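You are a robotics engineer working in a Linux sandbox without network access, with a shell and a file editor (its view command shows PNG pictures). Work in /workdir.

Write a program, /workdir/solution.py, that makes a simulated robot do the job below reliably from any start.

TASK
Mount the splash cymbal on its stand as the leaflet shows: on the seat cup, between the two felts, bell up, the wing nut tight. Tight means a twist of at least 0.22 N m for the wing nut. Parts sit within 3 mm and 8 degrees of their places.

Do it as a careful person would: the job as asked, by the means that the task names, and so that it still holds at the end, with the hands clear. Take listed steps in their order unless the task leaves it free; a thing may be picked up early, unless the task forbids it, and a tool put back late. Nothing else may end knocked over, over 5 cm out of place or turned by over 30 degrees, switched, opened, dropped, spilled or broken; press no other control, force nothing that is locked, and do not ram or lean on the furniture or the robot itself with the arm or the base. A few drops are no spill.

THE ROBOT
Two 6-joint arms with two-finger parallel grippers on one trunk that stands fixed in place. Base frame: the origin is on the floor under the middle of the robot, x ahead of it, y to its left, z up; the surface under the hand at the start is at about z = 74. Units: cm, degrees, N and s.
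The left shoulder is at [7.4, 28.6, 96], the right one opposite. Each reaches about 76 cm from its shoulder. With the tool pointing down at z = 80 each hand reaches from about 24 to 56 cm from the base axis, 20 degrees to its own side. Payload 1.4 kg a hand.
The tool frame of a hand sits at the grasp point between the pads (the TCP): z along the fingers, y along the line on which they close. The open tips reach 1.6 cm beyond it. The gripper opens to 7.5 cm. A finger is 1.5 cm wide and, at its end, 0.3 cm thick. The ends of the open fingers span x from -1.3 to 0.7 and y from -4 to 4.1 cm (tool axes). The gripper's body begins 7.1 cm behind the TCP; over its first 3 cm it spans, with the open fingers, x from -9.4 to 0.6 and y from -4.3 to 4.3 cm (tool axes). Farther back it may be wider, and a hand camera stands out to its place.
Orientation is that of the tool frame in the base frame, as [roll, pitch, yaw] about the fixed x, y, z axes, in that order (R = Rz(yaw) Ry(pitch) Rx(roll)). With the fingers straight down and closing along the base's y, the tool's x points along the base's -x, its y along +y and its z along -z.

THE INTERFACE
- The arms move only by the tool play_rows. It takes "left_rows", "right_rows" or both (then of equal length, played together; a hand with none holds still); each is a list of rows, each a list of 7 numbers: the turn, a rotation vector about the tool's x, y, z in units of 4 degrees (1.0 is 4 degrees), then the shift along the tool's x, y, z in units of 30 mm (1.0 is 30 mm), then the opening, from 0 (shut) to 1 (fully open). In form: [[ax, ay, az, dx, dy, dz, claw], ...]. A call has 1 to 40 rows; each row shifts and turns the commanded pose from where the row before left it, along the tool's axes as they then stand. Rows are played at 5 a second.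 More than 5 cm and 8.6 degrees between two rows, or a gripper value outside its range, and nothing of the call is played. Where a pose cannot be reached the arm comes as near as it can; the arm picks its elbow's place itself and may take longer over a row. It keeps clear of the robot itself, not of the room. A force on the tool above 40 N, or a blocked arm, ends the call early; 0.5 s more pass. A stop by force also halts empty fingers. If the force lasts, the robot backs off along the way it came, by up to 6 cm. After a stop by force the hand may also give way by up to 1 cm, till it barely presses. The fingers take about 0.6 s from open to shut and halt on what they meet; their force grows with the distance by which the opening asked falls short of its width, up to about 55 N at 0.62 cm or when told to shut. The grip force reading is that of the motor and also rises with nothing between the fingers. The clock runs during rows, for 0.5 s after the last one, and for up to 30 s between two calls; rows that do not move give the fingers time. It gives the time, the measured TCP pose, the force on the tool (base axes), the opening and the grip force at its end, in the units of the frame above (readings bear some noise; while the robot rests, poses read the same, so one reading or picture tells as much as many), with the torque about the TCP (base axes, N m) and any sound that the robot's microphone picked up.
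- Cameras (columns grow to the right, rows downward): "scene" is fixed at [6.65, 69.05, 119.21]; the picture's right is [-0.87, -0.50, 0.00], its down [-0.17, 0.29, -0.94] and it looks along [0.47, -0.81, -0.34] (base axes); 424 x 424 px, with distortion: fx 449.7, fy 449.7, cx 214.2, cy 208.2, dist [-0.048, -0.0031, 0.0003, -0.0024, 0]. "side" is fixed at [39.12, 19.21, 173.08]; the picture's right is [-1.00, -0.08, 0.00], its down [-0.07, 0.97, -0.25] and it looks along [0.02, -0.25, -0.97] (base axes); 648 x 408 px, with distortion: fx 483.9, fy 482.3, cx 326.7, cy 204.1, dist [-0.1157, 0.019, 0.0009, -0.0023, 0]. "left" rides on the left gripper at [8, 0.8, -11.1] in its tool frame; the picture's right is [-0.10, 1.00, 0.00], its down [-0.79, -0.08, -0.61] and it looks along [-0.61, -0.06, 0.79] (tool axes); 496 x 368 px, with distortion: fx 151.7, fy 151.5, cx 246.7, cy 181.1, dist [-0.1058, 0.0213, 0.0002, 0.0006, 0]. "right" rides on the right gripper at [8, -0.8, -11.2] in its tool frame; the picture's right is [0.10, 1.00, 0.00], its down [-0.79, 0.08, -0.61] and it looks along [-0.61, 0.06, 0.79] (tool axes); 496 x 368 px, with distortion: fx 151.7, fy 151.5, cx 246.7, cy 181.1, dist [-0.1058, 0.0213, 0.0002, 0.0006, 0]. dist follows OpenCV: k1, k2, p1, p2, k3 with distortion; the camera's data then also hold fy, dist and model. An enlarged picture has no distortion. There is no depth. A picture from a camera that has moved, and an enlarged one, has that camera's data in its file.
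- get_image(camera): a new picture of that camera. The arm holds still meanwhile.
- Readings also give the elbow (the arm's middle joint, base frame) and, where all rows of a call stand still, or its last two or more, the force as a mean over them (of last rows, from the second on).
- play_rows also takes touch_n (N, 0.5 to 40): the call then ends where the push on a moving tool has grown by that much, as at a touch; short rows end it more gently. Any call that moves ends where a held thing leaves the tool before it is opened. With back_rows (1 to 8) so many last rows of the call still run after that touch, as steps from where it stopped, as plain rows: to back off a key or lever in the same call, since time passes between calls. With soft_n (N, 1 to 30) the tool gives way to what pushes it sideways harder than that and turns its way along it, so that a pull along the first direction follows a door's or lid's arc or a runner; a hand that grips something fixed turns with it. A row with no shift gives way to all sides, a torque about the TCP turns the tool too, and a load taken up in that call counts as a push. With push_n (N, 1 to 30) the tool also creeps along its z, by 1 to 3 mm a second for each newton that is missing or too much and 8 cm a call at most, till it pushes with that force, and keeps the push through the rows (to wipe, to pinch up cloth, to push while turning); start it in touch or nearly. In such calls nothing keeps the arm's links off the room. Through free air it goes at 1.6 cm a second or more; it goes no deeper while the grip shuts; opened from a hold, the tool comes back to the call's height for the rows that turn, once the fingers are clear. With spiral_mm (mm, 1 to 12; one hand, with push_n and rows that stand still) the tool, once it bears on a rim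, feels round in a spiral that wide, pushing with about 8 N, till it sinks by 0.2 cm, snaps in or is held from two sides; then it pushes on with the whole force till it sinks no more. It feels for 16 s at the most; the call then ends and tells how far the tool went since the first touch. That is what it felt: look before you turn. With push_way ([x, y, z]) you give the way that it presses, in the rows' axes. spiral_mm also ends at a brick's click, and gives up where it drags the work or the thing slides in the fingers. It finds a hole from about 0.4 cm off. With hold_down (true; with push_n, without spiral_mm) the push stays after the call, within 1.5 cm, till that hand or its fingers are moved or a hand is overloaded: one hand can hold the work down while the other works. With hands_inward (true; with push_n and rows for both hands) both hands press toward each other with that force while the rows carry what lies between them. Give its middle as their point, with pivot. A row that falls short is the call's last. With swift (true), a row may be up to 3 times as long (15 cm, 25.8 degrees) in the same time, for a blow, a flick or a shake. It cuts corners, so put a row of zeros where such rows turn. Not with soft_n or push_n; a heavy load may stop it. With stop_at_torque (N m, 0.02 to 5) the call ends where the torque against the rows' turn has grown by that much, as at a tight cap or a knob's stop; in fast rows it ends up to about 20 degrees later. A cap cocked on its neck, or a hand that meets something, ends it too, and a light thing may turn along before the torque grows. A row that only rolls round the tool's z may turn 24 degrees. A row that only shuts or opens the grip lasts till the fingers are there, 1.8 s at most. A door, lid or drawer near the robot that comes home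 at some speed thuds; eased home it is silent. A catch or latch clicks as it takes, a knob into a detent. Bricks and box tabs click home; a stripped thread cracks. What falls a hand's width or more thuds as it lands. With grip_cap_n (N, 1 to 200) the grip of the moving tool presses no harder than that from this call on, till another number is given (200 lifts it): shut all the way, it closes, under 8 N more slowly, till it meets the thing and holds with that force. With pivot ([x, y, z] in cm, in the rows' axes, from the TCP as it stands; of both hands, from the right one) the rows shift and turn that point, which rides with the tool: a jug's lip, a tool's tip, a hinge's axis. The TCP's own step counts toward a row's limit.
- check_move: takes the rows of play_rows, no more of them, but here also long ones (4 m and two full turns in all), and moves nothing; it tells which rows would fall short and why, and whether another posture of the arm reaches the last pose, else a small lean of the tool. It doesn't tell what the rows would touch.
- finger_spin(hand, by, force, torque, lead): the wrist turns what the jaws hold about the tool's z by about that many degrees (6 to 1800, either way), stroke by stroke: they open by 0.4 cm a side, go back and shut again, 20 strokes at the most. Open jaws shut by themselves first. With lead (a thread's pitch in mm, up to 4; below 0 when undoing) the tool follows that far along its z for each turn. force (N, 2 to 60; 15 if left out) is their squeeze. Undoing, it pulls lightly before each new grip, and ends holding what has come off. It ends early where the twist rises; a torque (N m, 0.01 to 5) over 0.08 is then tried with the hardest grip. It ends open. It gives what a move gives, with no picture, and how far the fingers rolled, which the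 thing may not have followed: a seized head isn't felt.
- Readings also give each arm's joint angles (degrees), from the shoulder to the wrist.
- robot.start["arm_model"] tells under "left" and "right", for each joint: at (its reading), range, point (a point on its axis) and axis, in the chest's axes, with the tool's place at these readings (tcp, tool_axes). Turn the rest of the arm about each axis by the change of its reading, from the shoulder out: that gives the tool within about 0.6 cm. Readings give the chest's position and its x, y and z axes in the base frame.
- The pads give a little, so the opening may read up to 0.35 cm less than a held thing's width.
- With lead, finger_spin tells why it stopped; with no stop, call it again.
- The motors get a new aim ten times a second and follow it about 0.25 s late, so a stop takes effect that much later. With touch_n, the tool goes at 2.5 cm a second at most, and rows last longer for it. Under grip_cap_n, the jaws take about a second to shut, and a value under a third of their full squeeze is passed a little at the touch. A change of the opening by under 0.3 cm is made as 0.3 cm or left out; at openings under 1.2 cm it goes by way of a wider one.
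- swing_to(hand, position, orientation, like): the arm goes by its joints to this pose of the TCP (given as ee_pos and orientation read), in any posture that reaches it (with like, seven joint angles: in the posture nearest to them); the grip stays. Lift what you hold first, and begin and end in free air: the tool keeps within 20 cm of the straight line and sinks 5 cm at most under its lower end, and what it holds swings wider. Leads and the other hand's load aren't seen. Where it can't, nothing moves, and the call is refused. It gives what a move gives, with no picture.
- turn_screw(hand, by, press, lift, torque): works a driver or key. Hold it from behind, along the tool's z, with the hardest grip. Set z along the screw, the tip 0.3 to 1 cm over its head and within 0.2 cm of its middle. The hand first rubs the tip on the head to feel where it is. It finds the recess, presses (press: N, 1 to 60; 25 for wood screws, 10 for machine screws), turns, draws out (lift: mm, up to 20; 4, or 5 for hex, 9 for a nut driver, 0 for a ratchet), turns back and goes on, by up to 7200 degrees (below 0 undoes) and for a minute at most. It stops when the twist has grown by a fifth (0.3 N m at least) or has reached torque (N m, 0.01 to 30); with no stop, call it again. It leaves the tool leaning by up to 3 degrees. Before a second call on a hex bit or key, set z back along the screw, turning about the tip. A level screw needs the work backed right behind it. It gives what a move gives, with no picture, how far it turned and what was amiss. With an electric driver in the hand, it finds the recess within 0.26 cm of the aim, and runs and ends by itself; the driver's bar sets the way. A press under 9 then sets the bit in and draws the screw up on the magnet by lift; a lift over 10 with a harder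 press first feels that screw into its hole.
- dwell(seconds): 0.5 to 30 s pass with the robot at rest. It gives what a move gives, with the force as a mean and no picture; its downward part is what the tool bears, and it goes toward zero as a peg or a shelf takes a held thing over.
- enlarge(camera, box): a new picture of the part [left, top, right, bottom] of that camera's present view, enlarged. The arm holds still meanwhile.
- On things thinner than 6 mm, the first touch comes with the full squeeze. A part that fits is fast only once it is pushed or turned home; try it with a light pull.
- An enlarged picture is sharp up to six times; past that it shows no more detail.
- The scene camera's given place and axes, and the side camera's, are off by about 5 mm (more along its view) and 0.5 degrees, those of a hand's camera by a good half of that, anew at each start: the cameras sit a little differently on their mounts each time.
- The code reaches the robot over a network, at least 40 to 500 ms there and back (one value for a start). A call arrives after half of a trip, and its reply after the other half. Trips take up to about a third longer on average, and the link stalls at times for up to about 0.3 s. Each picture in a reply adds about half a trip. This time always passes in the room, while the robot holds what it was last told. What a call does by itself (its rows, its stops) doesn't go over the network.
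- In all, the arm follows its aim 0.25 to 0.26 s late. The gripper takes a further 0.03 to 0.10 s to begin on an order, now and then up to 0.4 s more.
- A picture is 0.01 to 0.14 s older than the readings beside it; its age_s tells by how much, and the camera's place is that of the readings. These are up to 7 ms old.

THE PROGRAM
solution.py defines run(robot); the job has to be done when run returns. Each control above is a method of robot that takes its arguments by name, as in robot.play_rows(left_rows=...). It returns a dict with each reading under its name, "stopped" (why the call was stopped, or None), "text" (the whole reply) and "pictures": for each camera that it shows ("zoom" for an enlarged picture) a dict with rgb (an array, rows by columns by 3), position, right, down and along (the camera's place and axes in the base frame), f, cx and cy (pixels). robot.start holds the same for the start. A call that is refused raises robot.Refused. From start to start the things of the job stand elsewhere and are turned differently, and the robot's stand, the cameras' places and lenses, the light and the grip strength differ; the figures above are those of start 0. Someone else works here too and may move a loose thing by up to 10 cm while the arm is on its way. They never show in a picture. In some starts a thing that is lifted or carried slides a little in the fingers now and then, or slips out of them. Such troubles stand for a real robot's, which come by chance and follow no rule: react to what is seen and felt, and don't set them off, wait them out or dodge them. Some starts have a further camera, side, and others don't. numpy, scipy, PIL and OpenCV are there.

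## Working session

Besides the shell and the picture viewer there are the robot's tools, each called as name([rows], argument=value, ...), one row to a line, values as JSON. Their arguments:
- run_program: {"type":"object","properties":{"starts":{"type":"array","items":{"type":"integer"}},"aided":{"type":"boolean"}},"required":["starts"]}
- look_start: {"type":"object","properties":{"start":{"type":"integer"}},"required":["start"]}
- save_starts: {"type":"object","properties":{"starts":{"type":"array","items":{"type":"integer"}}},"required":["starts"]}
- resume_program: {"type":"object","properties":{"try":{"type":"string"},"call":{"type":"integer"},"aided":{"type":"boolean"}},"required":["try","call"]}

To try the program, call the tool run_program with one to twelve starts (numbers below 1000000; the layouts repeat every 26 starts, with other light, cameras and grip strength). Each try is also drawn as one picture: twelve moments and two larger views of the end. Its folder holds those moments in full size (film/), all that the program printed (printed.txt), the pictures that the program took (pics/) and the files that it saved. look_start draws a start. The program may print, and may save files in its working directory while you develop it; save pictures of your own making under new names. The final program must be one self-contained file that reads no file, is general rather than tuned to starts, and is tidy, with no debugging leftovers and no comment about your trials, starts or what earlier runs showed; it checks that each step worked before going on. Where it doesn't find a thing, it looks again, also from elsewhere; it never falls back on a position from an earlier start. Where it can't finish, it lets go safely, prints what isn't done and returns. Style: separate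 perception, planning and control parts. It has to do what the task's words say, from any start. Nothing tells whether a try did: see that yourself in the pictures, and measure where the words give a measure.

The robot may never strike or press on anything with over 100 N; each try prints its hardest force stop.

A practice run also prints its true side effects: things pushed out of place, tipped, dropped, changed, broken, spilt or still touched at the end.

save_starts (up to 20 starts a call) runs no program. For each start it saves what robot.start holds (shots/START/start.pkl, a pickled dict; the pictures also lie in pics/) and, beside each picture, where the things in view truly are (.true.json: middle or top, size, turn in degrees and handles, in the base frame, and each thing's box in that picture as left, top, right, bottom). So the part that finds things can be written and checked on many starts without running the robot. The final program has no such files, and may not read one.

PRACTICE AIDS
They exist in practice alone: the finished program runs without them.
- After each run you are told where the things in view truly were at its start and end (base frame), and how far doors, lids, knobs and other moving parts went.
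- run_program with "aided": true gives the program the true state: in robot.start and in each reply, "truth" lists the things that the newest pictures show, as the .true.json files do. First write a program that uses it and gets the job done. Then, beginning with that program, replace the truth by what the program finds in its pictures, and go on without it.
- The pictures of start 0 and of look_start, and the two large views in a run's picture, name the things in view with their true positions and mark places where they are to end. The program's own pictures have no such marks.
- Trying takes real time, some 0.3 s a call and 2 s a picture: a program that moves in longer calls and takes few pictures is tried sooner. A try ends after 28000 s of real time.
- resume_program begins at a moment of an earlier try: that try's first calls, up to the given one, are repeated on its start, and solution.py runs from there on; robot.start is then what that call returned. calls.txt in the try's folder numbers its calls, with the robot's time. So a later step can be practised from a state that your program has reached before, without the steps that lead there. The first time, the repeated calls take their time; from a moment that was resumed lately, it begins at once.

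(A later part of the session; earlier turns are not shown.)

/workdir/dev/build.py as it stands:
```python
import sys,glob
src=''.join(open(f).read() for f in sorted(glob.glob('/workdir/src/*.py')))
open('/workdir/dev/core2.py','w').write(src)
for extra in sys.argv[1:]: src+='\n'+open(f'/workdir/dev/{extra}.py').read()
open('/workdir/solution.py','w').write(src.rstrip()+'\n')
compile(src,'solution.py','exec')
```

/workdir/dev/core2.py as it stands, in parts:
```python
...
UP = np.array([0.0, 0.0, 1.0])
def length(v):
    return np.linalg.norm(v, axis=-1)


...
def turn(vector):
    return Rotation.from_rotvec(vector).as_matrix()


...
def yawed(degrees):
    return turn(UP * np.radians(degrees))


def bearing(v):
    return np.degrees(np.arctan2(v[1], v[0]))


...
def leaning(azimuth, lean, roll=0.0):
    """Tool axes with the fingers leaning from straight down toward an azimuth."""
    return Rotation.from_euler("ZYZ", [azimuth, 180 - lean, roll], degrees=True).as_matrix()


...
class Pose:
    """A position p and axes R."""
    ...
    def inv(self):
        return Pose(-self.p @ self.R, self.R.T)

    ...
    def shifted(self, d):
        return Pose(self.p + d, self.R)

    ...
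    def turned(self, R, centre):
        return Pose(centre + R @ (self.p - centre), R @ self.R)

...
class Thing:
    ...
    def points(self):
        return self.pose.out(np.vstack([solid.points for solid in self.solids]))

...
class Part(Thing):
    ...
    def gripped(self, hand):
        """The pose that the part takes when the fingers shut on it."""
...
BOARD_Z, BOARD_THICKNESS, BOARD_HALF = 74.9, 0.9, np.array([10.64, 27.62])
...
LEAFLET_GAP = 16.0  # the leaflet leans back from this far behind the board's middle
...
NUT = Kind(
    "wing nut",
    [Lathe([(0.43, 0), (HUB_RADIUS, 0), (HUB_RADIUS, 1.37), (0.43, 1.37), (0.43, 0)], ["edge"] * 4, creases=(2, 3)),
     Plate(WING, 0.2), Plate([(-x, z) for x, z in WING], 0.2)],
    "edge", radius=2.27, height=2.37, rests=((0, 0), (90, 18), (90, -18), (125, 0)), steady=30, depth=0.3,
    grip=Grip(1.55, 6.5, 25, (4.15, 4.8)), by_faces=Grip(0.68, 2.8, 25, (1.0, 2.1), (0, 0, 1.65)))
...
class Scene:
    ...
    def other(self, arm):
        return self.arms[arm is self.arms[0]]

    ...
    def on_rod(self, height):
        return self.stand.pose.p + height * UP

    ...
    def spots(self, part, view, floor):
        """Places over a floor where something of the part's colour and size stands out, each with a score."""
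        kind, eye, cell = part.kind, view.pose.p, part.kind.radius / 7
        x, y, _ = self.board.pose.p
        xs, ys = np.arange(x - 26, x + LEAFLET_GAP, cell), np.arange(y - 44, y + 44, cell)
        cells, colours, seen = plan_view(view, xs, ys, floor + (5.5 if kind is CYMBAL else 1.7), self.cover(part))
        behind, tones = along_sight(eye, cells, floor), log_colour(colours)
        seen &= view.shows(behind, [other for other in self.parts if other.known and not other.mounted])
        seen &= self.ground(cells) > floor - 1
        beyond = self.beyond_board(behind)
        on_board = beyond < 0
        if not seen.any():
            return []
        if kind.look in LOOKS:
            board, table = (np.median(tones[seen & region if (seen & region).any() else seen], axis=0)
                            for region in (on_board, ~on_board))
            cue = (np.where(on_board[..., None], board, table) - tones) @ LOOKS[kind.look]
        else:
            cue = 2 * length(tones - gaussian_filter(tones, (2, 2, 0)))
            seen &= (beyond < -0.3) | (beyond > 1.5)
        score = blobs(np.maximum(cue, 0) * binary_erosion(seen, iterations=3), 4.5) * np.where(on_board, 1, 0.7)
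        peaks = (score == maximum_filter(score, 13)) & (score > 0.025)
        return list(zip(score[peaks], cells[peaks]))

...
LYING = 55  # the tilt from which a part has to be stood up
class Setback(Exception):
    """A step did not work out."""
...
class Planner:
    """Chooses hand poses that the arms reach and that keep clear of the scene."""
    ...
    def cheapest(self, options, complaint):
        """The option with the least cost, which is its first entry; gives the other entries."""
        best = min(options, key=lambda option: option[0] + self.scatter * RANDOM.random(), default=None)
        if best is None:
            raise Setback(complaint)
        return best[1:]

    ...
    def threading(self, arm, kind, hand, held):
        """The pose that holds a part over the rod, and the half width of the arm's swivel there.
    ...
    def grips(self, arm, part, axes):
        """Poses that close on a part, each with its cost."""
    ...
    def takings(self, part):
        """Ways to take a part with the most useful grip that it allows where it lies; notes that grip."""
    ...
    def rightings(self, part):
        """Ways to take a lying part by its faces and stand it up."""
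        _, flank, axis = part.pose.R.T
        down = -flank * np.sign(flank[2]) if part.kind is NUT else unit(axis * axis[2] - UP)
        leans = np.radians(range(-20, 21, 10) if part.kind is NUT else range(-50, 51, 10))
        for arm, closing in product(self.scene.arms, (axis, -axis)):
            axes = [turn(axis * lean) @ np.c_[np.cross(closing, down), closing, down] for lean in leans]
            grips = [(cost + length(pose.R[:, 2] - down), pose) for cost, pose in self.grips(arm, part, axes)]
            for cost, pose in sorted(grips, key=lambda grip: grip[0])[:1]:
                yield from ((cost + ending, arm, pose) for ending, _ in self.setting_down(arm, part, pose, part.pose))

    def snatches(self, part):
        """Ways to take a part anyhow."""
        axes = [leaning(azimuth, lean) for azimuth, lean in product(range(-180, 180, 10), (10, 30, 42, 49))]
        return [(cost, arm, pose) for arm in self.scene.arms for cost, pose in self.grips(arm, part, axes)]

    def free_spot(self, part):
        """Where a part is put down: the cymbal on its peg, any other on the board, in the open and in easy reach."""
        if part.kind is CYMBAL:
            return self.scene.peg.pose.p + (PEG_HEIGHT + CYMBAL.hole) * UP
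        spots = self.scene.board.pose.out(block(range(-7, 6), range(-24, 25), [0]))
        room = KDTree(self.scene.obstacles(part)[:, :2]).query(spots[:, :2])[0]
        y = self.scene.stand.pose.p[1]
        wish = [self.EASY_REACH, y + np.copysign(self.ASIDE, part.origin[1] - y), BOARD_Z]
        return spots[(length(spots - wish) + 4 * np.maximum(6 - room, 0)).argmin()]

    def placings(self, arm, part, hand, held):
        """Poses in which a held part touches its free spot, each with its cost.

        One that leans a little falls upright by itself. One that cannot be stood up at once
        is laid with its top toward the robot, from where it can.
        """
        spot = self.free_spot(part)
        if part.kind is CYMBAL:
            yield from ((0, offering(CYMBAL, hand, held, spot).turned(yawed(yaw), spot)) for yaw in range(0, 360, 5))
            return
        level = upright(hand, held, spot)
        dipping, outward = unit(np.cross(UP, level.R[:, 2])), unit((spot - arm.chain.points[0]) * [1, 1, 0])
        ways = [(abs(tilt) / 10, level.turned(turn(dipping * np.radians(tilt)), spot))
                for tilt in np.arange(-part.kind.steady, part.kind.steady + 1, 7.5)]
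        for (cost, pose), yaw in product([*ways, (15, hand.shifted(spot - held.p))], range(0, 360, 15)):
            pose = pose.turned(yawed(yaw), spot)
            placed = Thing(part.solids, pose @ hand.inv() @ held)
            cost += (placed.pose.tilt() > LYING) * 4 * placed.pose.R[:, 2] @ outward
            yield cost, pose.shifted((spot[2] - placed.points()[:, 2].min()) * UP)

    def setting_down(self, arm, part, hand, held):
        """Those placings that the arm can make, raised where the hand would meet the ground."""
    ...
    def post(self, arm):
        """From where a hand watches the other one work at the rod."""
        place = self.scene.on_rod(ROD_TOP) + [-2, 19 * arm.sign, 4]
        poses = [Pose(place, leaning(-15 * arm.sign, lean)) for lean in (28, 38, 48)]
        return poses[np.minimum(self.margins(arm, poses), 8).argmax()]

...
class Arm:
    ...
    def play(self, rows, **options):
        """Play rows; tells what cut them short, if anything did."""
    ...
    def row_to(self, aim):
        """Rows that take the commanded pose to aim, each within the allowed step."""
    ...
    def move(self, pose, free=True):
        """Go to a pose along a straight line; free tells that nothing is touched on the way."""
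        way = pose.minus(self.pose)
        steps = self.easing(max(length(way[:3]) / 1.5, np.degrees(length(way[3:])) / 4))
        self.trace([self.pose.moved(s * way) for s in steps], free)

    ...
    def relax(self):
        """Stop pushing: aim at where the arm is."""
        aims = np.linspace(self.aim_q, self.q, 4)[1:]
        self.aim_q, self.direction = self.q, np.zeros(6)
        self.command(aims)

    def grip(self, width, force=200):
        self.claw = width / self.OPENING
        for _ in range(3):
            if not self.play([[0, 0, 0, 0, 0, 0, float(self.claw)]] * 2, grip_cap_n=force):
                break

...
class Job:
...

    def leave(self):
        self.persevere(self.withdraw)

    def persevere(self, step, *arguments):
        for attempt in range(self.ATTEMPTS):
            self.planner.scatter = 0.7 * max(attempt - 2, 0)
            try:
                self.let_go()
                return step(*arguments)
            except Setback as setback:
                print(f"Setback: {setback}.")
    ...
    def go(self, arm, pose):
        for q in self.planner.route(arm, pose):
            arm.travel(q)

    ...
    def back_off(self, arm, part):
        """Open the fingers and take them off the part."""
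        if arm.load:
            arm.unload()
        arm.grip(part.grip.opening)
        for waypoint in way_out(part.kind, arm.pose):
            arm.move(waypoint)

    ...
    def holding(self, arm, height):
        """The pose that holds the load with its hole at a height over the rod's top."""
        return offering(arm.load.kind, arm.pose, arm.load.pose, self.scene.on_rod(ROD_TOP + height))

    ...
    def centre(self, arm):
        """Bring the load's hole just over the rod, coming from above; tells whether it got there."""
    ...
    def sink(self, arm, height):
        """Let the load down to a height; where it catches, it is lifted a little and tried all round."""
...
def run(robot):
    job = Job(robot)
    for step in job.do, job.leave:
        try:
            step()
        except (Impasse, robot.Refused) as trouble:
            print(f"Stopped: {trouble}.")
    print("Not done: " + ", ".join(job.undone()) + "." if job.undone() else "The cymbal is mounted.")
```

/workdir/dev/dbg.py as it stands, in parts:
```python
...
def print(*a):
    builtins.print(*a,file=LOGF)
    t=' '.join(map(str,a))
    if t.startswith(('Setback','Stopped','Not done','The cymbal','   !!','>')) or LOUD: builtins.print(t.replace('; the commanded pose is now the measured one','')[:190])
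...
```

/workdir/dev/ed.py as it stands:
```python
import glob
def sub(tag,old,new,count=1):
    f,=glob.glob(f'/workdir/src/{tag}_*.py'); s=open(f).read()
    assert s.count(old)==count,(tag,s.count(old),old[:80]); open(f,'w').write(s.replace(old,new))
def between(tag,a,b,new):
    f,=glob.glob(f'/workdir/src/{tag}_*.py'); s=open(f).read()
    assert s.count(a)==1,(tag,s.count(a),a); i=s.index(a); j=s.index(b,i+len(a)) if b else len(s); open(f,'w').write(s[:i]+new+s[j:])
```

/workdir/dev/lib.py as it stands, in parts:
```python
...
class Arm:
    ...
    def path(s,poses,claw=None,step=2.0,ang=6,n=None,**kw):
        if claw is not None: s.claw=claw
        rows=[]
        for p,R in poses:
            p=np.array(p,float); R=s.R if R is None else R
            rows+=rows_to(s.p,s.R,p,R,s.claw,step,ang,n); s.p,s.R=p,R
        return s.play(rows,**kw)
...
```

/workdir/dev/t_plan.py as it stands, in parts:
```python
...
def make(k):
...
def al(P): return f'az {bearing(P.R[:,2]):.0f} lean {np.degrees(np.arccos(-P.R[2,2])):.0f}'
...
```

```bash
cd /workdir && grep -v saved runs/045_start6/log.txt | cut -c1-170 | grep -v "gauge felt\|gauge cymbal" | sed -n 8,62p
```

```text
#579 take True w 0.17 F [1.8, -0.8, -0.3] off [ 0.01  0.05 -0.02]
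#584 look l board 0.90 stand 0.28 d [ 0.07 -0.16  0.02] [-0.03  0.01  0.04]
#592 look l board 0.93 stand 0.17 d [-0.01  0.08 -0.02] [ 0.02 -0.    0.08]
#594 find cymbal l True 1.00 [0.37 0.61] [40.05 25.12 80.36] t0 y2 | truth [39.8, 24.8, 80.4] y-103.0 t0
#599 confirm wing nut r az120 l30 True 0.77 [-0.08  0.06 -0.03] t177 [array([0.08, 0.16], dtype=float32)]
#606 take True w 1.71 F [-0.2, 0.0, 1.6] off [ 0.02 -0.04  0.04]
#609 lifted 1.71 | truth [46.2, 2.8, 79.6] y-85.0 t180
   !! 611 ['stopped in row 12 (right hand): the held thing left the tool; the commanded pose is now the measured one']
Setback: the wing nut left the fingers.
> lost wing nut at [42.38 -5.63 80.11] w 0.0 from [46.85  3.25 76.1 ] stand [40.42  7.4 ] now [42.8, -5.4, 76.1] yaw-81.0 tilt180
#622 gauge wing nut False 0.25 rod 0.87 hole [-0.01  0.06 -1.  ] t0.0 y-87 d [0. 0. 0.] | truth [42.8, -5.4, 76.1] y-81.0 t180 tint [0.19 0.39] [0.21 0.36]
#628 find wing nut r True 0.07 [43.46 -4.97 75.92] t178 y102 | truth [42.8, -5.4, 76.1] y-81.0 t180
#633 confirm wing nut r az40 l48 True 0.82 [-0.24 -0.09  0.25] t180 [array([0.05, 0.09], dtype=float32)]
#642 take True w 1.86 F [-0.7, -0.2, 0.7] off [ 0.12  0.   -0.04]
#645 lifted 1.86 | truth [42.7, -5.3, 80.1] y-99.0 t177
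#653 down az21 l50 1.86 [42.58 -5.55 76.01] t180 | truth [42.1, -5.8, 76.1] y-114.0 t177 [-1.3, -0.6, 1.7]
#662 find wing nut r True 0.34 [0.03 0.04] [42.64 -5.49 76.12] t180 y67 | truth [42.1, -5.8, 76.1] y-114.0 t180
#667 confirm cymbal l az-50 l83 True 0.97 [ 0.04  0.03 -0.05] t0 [array([0.38, 0.75], dtype=float32)]
#673 take True w 0.17 F [-0.6, 0.0, 2.3] off [-0.01 -0.08  0.07]
#707 lower True az-79 l84 F [-2.3, -0.8, -0.3] w 0.17
#721 confirm felt r az30 l32 True 0.75 [-0.02 -0.01  0.03] t1 [array([0.59, 0.1 ], dtype=float32)]
#724 take True w 3.25 F [0.1, 0.1, 1.0] off [-0.03  0.04  0.16]
#750 lower True az50 l32 F [1.3, 1.1, 1.5] w 3.25
#763 confirm wing nut r az50 l48 True 0.72 [0.   0.   0.03] t179 [array([0.08, 0.13], dtype=float32)]
#766 take True w 1.71 F [-0.3, -0.2, 0.9] off [-0.1   0.01 -0.05]
#769 lifted 1.71 | truth [42.0, -5.7, 80.1] y-107.0 t179
#778 down az67 l50 1.71 [ 42.61 -13.63  76.07] t179 | truth [42.1, -14.0, 76.1] y-92.0 t179 [-1.1, -0.4, 2.1]
#787 find wing nut r True 0.57 [0.22 0.31] [14.29  1.07 74.9 ] t91 y-62 | truth [42.1, -14.0, 76.1] y-92.0 t180
Setback: the wing nut cannot be gripped.
#793 gauge wing nut False 0.22 rod 0.91 hole [ 0.02 -0.   -1.  ] t0.0 y-62 d [0. 0. 0.] | truth [42.1, -14.0, 76.1] y-92.0 t180 tint [0.19 0.39] [0.21 0.37]
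#798 find wing nut r True 0.81 [0.02 0.04] [ 42.77 -13.71  75.97] t180 y89 | truth [42.1, -14.0, 76.1] y-92.0 t180
#803 confirm wing nut r az0 l41 True 0.84 [-0.03  0.01  0.16] t180 [array([0.07, 0.16], dtype=float32)]
#807 take False w 0.0 F [-0.8, 0.0, 0.4] off [-0.01  0.01 -0.03]
Setback: the grip missed the wing nut.
#814 confirm wing nut r az0 l42 False 0.15 [-1.58  0.09  0.56] t176 [array([0.04, 0.06], dtype=float32)]
#815 find wing nut r True 0.72 [0.04 0.05] [ 45.36 -13.91  75.85] t89 y-117 | truth [44.7, -14.2, 75.8] y-118.0 t90
Setback: the wing nut is not where it was.
#821 confirm wing nut r az-122 l7 True 0.78 [-0.1   0.03  0.09] t90 [array([0.05, 0.08], dtype=float32)]
#826 take True w 1.39 F [0.4, -0.7, 0.8] off [0.1  0.   0.05]
   !! 827 ['stopped in row 6 (right hand): the held thing left the tool; the commanded pose is now the measured one']
Setback: the wing nut left the fingers.
> lost wing nut at [ 45.15 -13.91  79.74] w 0.0 from [ 45.36 -13.91  75.85] stand [40.47  7.33] now [44.5, -14.2, 75.8] yaw-122.0 tilt90
#838 gauge wing nut False 0.28 rod 0.91 hole [ 0.05  0.01 -1.  ] t0.0 y-118 d [0. 0. 0.] | truth [44.5, -14.2, 75.8] y-122.0 t90 tint [0.46 0.08] [0.25 0.28]
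#840 find wing nut r True 0.69 [0.04 0.08] [ 45.12 -13.88  75.79] t90 y-122 | truth [44.5, -14.2, 75.8] y-122.0 t90
#845 confirm wing nut r az-122 l7 True 0.77 [-0.02  0.05  0.09] t89 [array([0.04, 0.07], dtype=float32)]
#851 take True w 1.39 F [2.1, 0.9, -0.2] off [-0.   -0.03 -0.09]
#854 lifted 1.39 | truth [44.5, -14.3, 79.4] y-121.0 t89
#863 down az81 l60 1.36 [ 42.65 -13.07  76.61] t30 | truth [42.2, -13.3, 76.4] y177.0 t30 [-0.6, -0.1, 1.6]
#868 find wing nut r True 0.79 [0.03 0.04] [ 42.69 -13.8   76.05] t2 y175 | truth [42.0, -14.3, 76.1] y176.0 t0
#874 confirm wing nut r az84 l33 True 0.75 [-0.21  0.01  0.03] t1 [array([0.1 , 0.12], dtype=float32)]
#879 take True w 4.47 F [-0.4, 0.3, 1.7] off [-0.02  0.01  0.05]
#887 gauge wing nut True 0.80 rod 0.89 hole [-0.13 -0.33  2.08] t0.3 y-176 d [ 0.06 -0.26 -0.05] | truth [39.9, 6.7, 95.0] y-176.0 t2 tint [0.12 0.19] [0.13 0.21]
#897 gauge wing nut True 0.81 rod 0.86 hole [-0.1   0.06  0.51] t0.2 y-176 d [-0.1   0.03 -0.11] | truth [39.9, 7.0, 93.4] y-176.0 t2 tint [0.14 0.18] [0.11 0.22]
#903 gauge wing nut True 0.80 rod 0.87 hole [-0.03  0.08 -0.27] t1.8 y-176 d [-0.03  0.1   0.1 ] | truth [40.0, 7.0, 92.6] y-176.0 t0 tint [0.17 0.28] [0.11 0.22]
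#903 lower True az98 l31 F [1.4, 1.1, 3.4] w 4.47
```

```bash
cd /workdir && python3 - <<'E'
import sys; sys.path.insert(0,'dev')
from ed import *
sub('e','''        ways = [(abs(tilt) / 10, level.turned(turn(dipping * np.radians(tilt)), spot))
                for tilt in np.arange(-part.kind.steady, part.kind.steady + 1, 7.5)]
        for (cost, pose), yaw in product([*ways, (15, hand.shifted(spot - held.p))], range(0, 360, 15)):
''','''        ways = [(abs(tilt) / 10 if abs(tilt) < LYING else 15, level.turned(turn(dipping * np.radians(tilt)), spot))
                for tilt in (*np.arange(-part.kind.steady, part.kind.steady + 1, 7.5), -115, -90, 90, 115)]
        for (cost, pose), yaw in product([*ways, (25, hand.shifted(spot - held.p))], range(0, 360, 15)):
''')
sub('d',"xs, ys = np.arange(x - 26, x + LEAFLET_GAP, cell)","xs, ys = np.arange(max(x - 26, 19), x + LEAFLET_GAP, cell)")
E
cat > dev/t_flip.py <<'E'
import sys; sys.path.insert(0,'/workdir/dev')
from t_plan import *
for k in map(int,sys.argv[1:]):
    job=make(k); sc=job.scene; pl=job.planner; S=sc.stand.pose.p; print('start',k,S)
    for p in sc.parts[:-1]: p.pose=Pose(sc.on_rod(p.seat)); p.mounted=True
    n=sc.parts[-1]
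    for (tilt,roll),yaw in product(((179,0),(125,0),(90,18)),range(0,360,60)):
        R=yawed(yaw)@Rotation.from_euler('XZ',[tilt,roll],degrees=True).as_matrix(); n.pose=Pose(S+[0,-14,0],R); n.pose=n.pose.shifted((BOARD_Z-n.points()[:,2].min())*UP); n.origin=n.middle
        t=time.time(); a,P=pl.cheapest(pl.takings(n),'x'); held=n.gripped(P); o=list(pl.setting_down(a,n,P,held)); c,Q=min(o,key=lambda x:x[0]); E=Q@P.inv()@held
        print(tilt,yaw,a.side,'faces' if n.grip is NUT.by_faces else 'any',al(P),'->',al(Q),f'cost {c:.1f} tilt {E.tilt():.0f} top az {bearing(E.R[:,2]):.0f} wing z {E.R[2,0]:.2f} {time.time()-t:.1f}s')
E
python3 dev/build.py; python3 dev/t_flip.py 6 1
```

```text
start 6 [40.   7.  74.9]
179 0 right any az 60 lean 49 -> az -135 lean 15 cost 12.8 tilt 115 top az -135 wing z -0.45 0.6s
179 60 right any az 60 lean 49 -> az -121 lean 16 cost 13.1 tilt 115 top az -121 wing z -0.91 0.6s
179 120 right any az 60 lean 49 -> az -120 lean 17 cost 13.1 tilt 115 top az -120 wing z -0.46 0.6s
179 180 right any az 60 lean 49 -> az -120 lean 17 cost 13.1 tilt 115 top az -120 wing z 0.46 0.6s
179 240 right any az 60 lean 49 -> az -119 lean 16 cost 13.1 tilt 115 top az -119 wing z 0.91 0.6s
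179 300 right any az 60 lean 49 -> az -135 lean 15 cost 12.8 tilt 115 top az -135 wing z 0.45 0.6s
125 0 right faces az 90 lean 35 -> az -15 lean 60 cost 4.2 tilt 30 top az -15 wing z 0.00 0.5s
125 60 right faces az 118 lean 40 -> az -10 lean 60 cost 4.0 tilt 30 top az -10 wing z -0.17 0.5s
125 120 right any az 60 lean 49 -> az -23 lean 41 cost 18.0 tilt 115 top az -23 wing z -0.83 0.6s
125 180 right any az 60 lean 49 -> az 113 lean 41 cost 15.8 tilt 115 top az 113 wing z 0.83 0.6s
125 240 right any az 60 lean 49 -> az 20 lean 3 cost 12.0 tilt 115 top az -160 wing z 0.74 0.6s
125 300 right faces az 30 lean 35 -> az 60 lean 60 cost 4.2 tilt 30 top az 60 wing z 0.00 0.8s
90 0 right faces az -0 lean 18 -> az -12 lean 60 cost 4.3 tilt 30 top az -12 wing z 0.00 0.7s
90 60 right faces az 60 lean 38 -> az -7 lean 60 cost 4.5 tilt 30 top az -7 wing z -0.17 0.5s
90 120 right faces az 120 lean 18 -> az 63 lean 60 cost 4.3 tilt 30 top az 63 wing z 0.00 0.7s
90 180 right faces az 180 lean 8 -> az 53 lean 60 cost 4.3 tilt 30 top az 53 wing z 0.09 0.7s
90 240 right any az 60 lean 49 -> az -154 lean nan cost 11.6 tilt 90 top az -154 wing z 0.92 0.6s
90 300 right any az 40 lean 42 -> az 81 lean 41 cost 2.1 tilt 8 top az 81 wing z 0.06 0.6s
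start 1 [50.  -3.  74.9]
179 0 right any az 30 lean 49 -> az -166 lean 15 cost 12.3 tilt 115 top az -166 wing z -0.78 0.6s
179 60 right any az 30 lean 49 -> az -166 lean 16 cost 12.4 tilt 115 top az -166 wing z -0.79 0.6s
179 120 right any az 30 lean 49 -> az -165 lean 17 cost 12.3 tilt 115 top az -165 wing z -0.00 0.6s
179 180 right any az 30 lean 49 -> az -164 lean 16 cost 12.4 tilt 115 top az -164 wing z 0.79 0.6s
179 240 right any az 30 lean 49 -> az -164 lean 15 cost 12.3 tilt 115 top az -164 wing z 0.78 0.5s
179 300 right any az 30 lean 49 -> az -165 lean 15 cost 12.2 tilt 115 top az -165 wing z -0.00 0.6s
125 0 right faces az 90 lean 35 -> az -30 lean 60 cost 4.2 tilt 30 top az -30 wing z 0.00 0.5s
125 60 right any az 30 lean 49 -> az -176 lean 18 cost 12.3 tilt 115 top az -176 wing z -0.81 0.6s
125 120 right any az 40 lean 49 -> az -40 lean 55 cost 18.1 tilt 115 top az -40 wing z -0.69 0.6s
125 180 right any az 40 lean 49 -> az -141 lean 26 cost 13.0 tilt 115 top az -141 wing z 0.83 0.6s
125 240 right any az 30 lean 49 -> az -176 lean 4 cost 11.7 tilt 90 top az -176 wing z 0.66 0.5s
125 300 right faces az 30 lean 35 -> az -30 lean 60 cost 4.2 tilt 30 top az -30 wing z 0.00 0.7s
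90 0 right faces az -0 lean 18 -> az -27 lean 60 cost 4.3 tilt 30 top az -27 wing z 0.00 0.5s
90 60 right faces az 60 lean 38 -> az -37 lean 60 cost 4.5 tilt 30 top az -37 wing z -0.17 0.5s
90 120 right faces az 120 lean 18 -> az 48 lean 60 cost 4.3 tilt 30 top az 48 wing z 0.00 0.7s
90 180 right faces az 0 lean 2 -> az 43 lean 60 cost 4.5 tilt 30 top az 43 wing z 0.17 0.5s
90 240 right any az 30 lean 49 -> az 45 lean 38 cost 8.3 tilt 30 top az 45 wing z 0.45 0.6s
90 300 right any az 30 lean 49 -> az -60 lean 41 cost 0.5 tilt 0 top az -60 wing z 0.00 0.6s/workdir/dev/t_plan.py:26: RuntimeWarning: invalid value encountered in arccos
  def al(P): return f'az {bearing(P.R[:,2]):.0f} lean {np.degrees(np.arccos(-P.R[2,2])):.0f}'
```

```bash
cd /workdir && python3 - <<'E'
import sys; sys.path.insert(0,'dev')
from ed import *
sub('e',"abs(tilt) / 10 if abs(tilt) < LYING else 15,","abs(tilt) / 10 if abs(tilt) < LYING else 17,")
sub('e','''        for (cost, pose), yaw in product([*ways, (25, hand.shifted(spot - held.p))], range(0, 360, 15)):
''','''        ways.append((15 if held.tilt() < 150 else 30, hand.shifted(spot - held.p)))
        for (cost, pose), yaw in product(ways, range(0, 360, 15)):
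''')
between('e',"            grips = [(cost + length(pose.R[:, 2] - down)","    def free_spot",'''            grips = [(cost + length(pose.R[:, 2] - down), pose) for cost, pose in self.grips(arm, part, axes)]
            yield from self.transfers(arm, part, grips)

    def snatches(self, part):
        """Ways to take a part anyhow and put it down elsewhere."""
        for arm, lean, sector in product(self.scene.arms, (10, 30, 42, 49), range(-180, 180, 60)):
            axes = [leaning(azimuth, lean) for azimuth in range(sector, sector + 60, 10)]
            yield from self.transfers(arm, part, self.grips(arm, part, axes))

    def transfers(self, arm, part, grips):
        """The best of some grips, with the cost of putting the part down added."""
        for cost, pose in sorted(grips, key=lambda grip: grip[0])[:1]:
            for ending in sorted(ending for ending, _ in self.setting_down(arm, part, pose, part.pose))[:1]:
                yield cost + ending, arm, pose

''')
E
python3 dev/build.py; python3 dev/t_flip.py 6 1 2>&1 | grep any
```

```text
179 0 right any az 60 lean 49 -> az -135 lean 15 cost 14.8 tilt 115 top az -135 wing z -0.45 5.3s
179 60 right any az 60 lean 49 -> az -121 lean 16 cost 15.1 tilt 115 top az -121 wing z -0.91 5.2s
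179 120 right any az 50 lean 49 -> az 175 lean 17 cost 15.1 tilt 115 top az 175 wing z -0.31 5.3s
179 180 right any az 60 lean 49 -> az -120 lean 17 cost 15.1 tilt 115 top az -120 wing z 0.46 5.3s
179 240 right any az 50 lean 49 -> az -124 lean 16 cost 15.1 tilt 115 top az -124 wing z 0.89 5.6s
179 300 right any az 50 lean 49 -> az -140 lean 15 cost 14.7 tilt 115 top az -140 wing z 0.31 5.6s
125 120 right any az 120 lean 42 -> az -45 lean 42 cost 12.5 tilt 125 top az -135 wing z 0.00 5.8s
125 180 right any az 50 lean 42 -> az 110 lean 42 cost 13.8 tilt 125 top az 150 wing z -0.00 5.9s
125 240 right any az -10 lean 49 -> az 90 lean 48 cost 4.8 tilt 30 top az 90 wing z 0.13 6.2s
90 240 right any az -10 lean 49 -> az 84 lean 22 cost 2.8 tilt 23 top az 84 wing z 0.24 6.2s
90 300 right any az 40 lean 42 -> az 81 lean 41 cost 2.1 tilt 8 top az 81 wing z 0.06 6.5s
179 0 right any az 60 lean 49 -> az -165 lean 15 cost 14.2 tilt 115 top az -165 wing z -0.45 4.4s
179 60 right any az 30 lean 49 -> az -166 lean 16 cost 14.4 tilt 115 top az -166 wing z -0.79 4.4s
179 120 right any az 30 lean 49 -> az -165 lean 17 cost 14.3 tilt 115 top az -165 wing z -0.00 4.4s
179 180 right any az 30 lean 49 -> az -164 lean 16 cost 14.4 tilt 115 top az -164 wing z 0.79 4.2s
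179 240 right any az 30 lean 49 -> az -164 lean 15 cost 14.3 tilt 115 top az -164 wing z 0.78 4.1s
179 300 right any az 30 lean 49 -> az -165 lean 15 cost 14.2 tilt 115 top az -165 wing z -0.00 4.3s
125 60 right any az 80 lean 30 -> az -55 lean 30 cost 12.3 tilt 125 top az -165 wing z -0.00 4.7s
125 120 right any az 80 lean 30 -> az -85 lean 30 cost 13.3 tilt 125 top az -135 wing z -0.00 4.4s
125 180 right any az 40 lean 49 -> az 85 lean 49 cost 13.7 tilt 125 top az 135 wing z 0.00 4.4s
125 240 right any az -10 lean 49 -> az 75 lean 48 cost 4.8 tilt 30 top az 75 wing z 0.13 4.2s
90 240 right any az -10 lean 49 -> az 69 lean 22 cost 2.8 tilt 23 top az 69 wing z 0.24 4.9s
90 300 right any az 30 lean 49 -> az -60 lean 41 cost 0.5 tilt 0 top az -60 wing z 0.00 4.2s
```

```bash
cd /workdir && python3 - <<'E'
import sys; sys.path.insert(0,'dev')
from ed import *
sub('g','''    def leave(self):
        self.persevere(self.withdraw)
''','''    def leave(self):
        """Take the hands away; a part for which no good place is found is set down on what lies below it."""
        try:
            self.persevere(self.withdraw)
        finally:
            for arm in self.arms:
                if arm.load:
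                    arm.touch_down()
                    self.back_off(arm, arm.load)
''')
sub('f','''    def grip(self, width, force=200):''','''    def touch_down(self):
        self.play(self.row_to(self.aim.shifted((BOARD_Z - self.pose.p[2]) * UP)), touch_n=6)
        self.relax()

    def grip(self, width, force=200):''')
sub('g','''        except (Impasse, robot.Refused) as trouble:
''','''        except Exception as trouble:  # whatever ends the job, the hands still have to let go
''')
open('dev/x_last.py','w').write('''
# test: a setback while each part is held (once), then the last resort with the nut
_thread=Job.thread; DONE=set()
def _t(self,arm,part):
    i=self.scene.parts.index(part)
    if i not in DONE or i==4:
        DONE.add(i); self.go(arm,self.planner.threading(arm,part.kind,arm.pose,part.pose)[0]); self.go(self.scene.other(arm),self.planner.post(self.scene.other(arm))); self.centre(arm); self.sink(arm,-0.2 if i==4 else -1)
        if i==4:
            arm.move(self.holding(arm,2),free=False); self.go(arm,arm.pose.shifted([0,-15*-arm.sign,0])); Planner.setting_down=lambda *a:[]; raise ValueError('test')
        raise Setback('test')
    return _thread(self,arm,part)
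Job.thread=_t
''')
E
python3 dev/build.py dbg x_last
```

```text
(no output)
```

run_program(starts=[26,37], aided=true)

```text
start 26: the program ran to its end; ended at 543 s after 460 calls; force stops 0; side effects: none; picture: runs/047_start26/film.png
truly, at the start (base frame, cm): seat cup middle [40.5, -15.5, 76.7], turned -90.0 degrees; cymbal felt middle [50.0, -15.5, 75.5], turned -90.0 degrees; splash cymbal middle [45.0, 15.0, 80.4], turned -90.0 degrees; cymbal felt middle [47.8, -22.2, 75.5], turned -54.0 degrees; wing nut middle [40.0, -24.0, 76.1], turned -65.0 degrees; cymbal stand middle [45.0, -3.0, 83.3], turned -90.0 degrees; grey parts board middle [45.0, -3.0, 77.8], turned -90.0 degrees
truly, at the end (base frame, cm): seat cup middle [45.1, -3.0, 88.9], turned -81.0 degrees; cymbal felt middle [45.1, -3.0, 88.6], turned -72.0 degrees; splash cymbal middle [45.1, -3.0, 88.7], turned -131.0 degrees; cymbal felt middle [45.1, -3.0, 90.0], turned -38.0 degrees; wing nut middle [45.7, -18.0, 76.1], turned -5.0 degrees; cymbal stand middle [45.0, -3.0, 83.3], turned -90.0 degrees; grey parts board middle [45.0, -3.0, 77.8], turned -90.0 degrees; leaflet middle [72.9, 7.7, 87.3], turned -91.0 degrees
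   !! 26 ['stopped in row 8 (right hand): the held thing left the tool']
Setback: the seat cup left the fingers.
> lost seat cup at [ 42.47 -15.01  90.01] w 0.0 from [ 40.91 -15.53  76.68] stand [45.7  -2.99] now [42.1, -15.0, 76.7] yaw-92.0 tilt0
Setback: test.
Setback: test.
   !! 329 ['stopped in row 7 (right hand): the held thing left the tool']
Setback: the felt left the fingers.
> lost felt at [ 48.41 -22.44  79.74] w 2.27 from [ 48.18 -22.32  75.53] stand [45.66 -3.05] now [45.1, -3.0, 88.6] yaw-72.0 tilt0 [47.9, -22.5, 75.5] yaw-66.0 tilt0
Setback: test.
Stopped: test.
Setback: the wing nut cannot be put down.
Setback: the wing nut cannot be put down.
Setback: the wing nut cannot be put down.
Setback: the wing nut cannot be put down.
Setback: the wing nut cannot be put down.
Setback: the wing nut cannot be put down.
Setback: the wing nut cannot be put down.
Setback: the wing nut cannot be put down.
Setback: the wing nut cannot be put down.
   !! 454 ["stopped in row 5 (right hand): the force on the tool changed by as much as was asked; the commanded pose now lies on the row's line, as far along as the tool got"]
Stopped: too many setbacks.
Not done: the wing nut is not mounted, the wing nut is not tight.

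start 37: the program ran to its end; ended at 665 s after 459 calls; force stops 0; side effects: none; picture: runs/047_start37/film.png
truly, at the start (base frame, cm): seat cup middle [44.3, -19.3, 76.7], turned -155.0 degrees; cymbal felt middle [55.0, -20.5, 75.5], turned -90.0 degrees; splash cymbal middle [50.0, 10.0, 80.4], turned -90.0 degrees; cymbal felt middle [54.0, -29.0, 75.5], turned -90.0 degrees; wing nut middle [45.0, -29.0, 76.1], turned -65.0 degrees; cymbal stand middle [50.0, -8.0, 83.3], turned -90.0 degrees; grey parts board middle [50.0, -8.0, 77.8], turned -90.0 degrees
truly, at the end (base frame, cm): seat cup middle [50.0, -8.0, 88.9], turned -137.0 degrees; cymbal felt middle [50.0, -8.0, 88.6], turned -105.0 degrees; splash cymbal middle [50.1, -7.9, 88.7], turned -68.0 degrees; cymbal felt middle [50.0, -8.0, 90.0], turned 17.0 degrees; wing nut middle [50.6, -23.1, 76.1], turned -15.0 degrees; cymbal stand middle [50.0, -8.0, 83.3], turned -90.0 degrees; grey parts board middle [50.0, -8.0, 77.8], turned -90.0 degrees; leaflet middle [84.8, -8.4, 87.3], turned -102.0 degrees
Setback: test.
Setback: the felt is not where it was.
Setback: test.
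Setback: test.
   !! 355 ['heard: thud', 'stopped in row 7 (right hand): the held thing left the tool']
Setback: the felt left the fingers.
> lost felt at [ 54.35 -21.84  96.06] w 0.06 from [ 54.46 -28.9   75.53] stand [50.43 -7.94] now [50.0, -8.0, 88.6] yaw-105.0 tilt0 [54.1, -26.7, 75.5] yaw-14.0 tilt0
Stopped: test.
Setback: the wing nut cannot be put down.
Setback: the wing nut cannot be put down.
Setback: the wing nut cannot be put down.
Setback: the wing nut cannot be put down.
Setback: the wing nut cannot be put down.
Setback: the wing nut cannot be put down.
Setback: the wing nut cannot be put down.
Setback: the wing nut cannot be put down.
Setback: the wing nut cannot be put down.
   !! 453 ["stopped in row 5 (right hand): the force on the tool changed by as much as was asked; the commanded pose now lies on the row's line, as far along as the tool got"]
Stopped: too many setbacks.
Not done: the wing nut is not mounted, the wing nut is not tight.
```

```bash
cd /workdir && cp -r src dev/src_047 && python3 dev/build.py dbg
```

```text
(no output)
```

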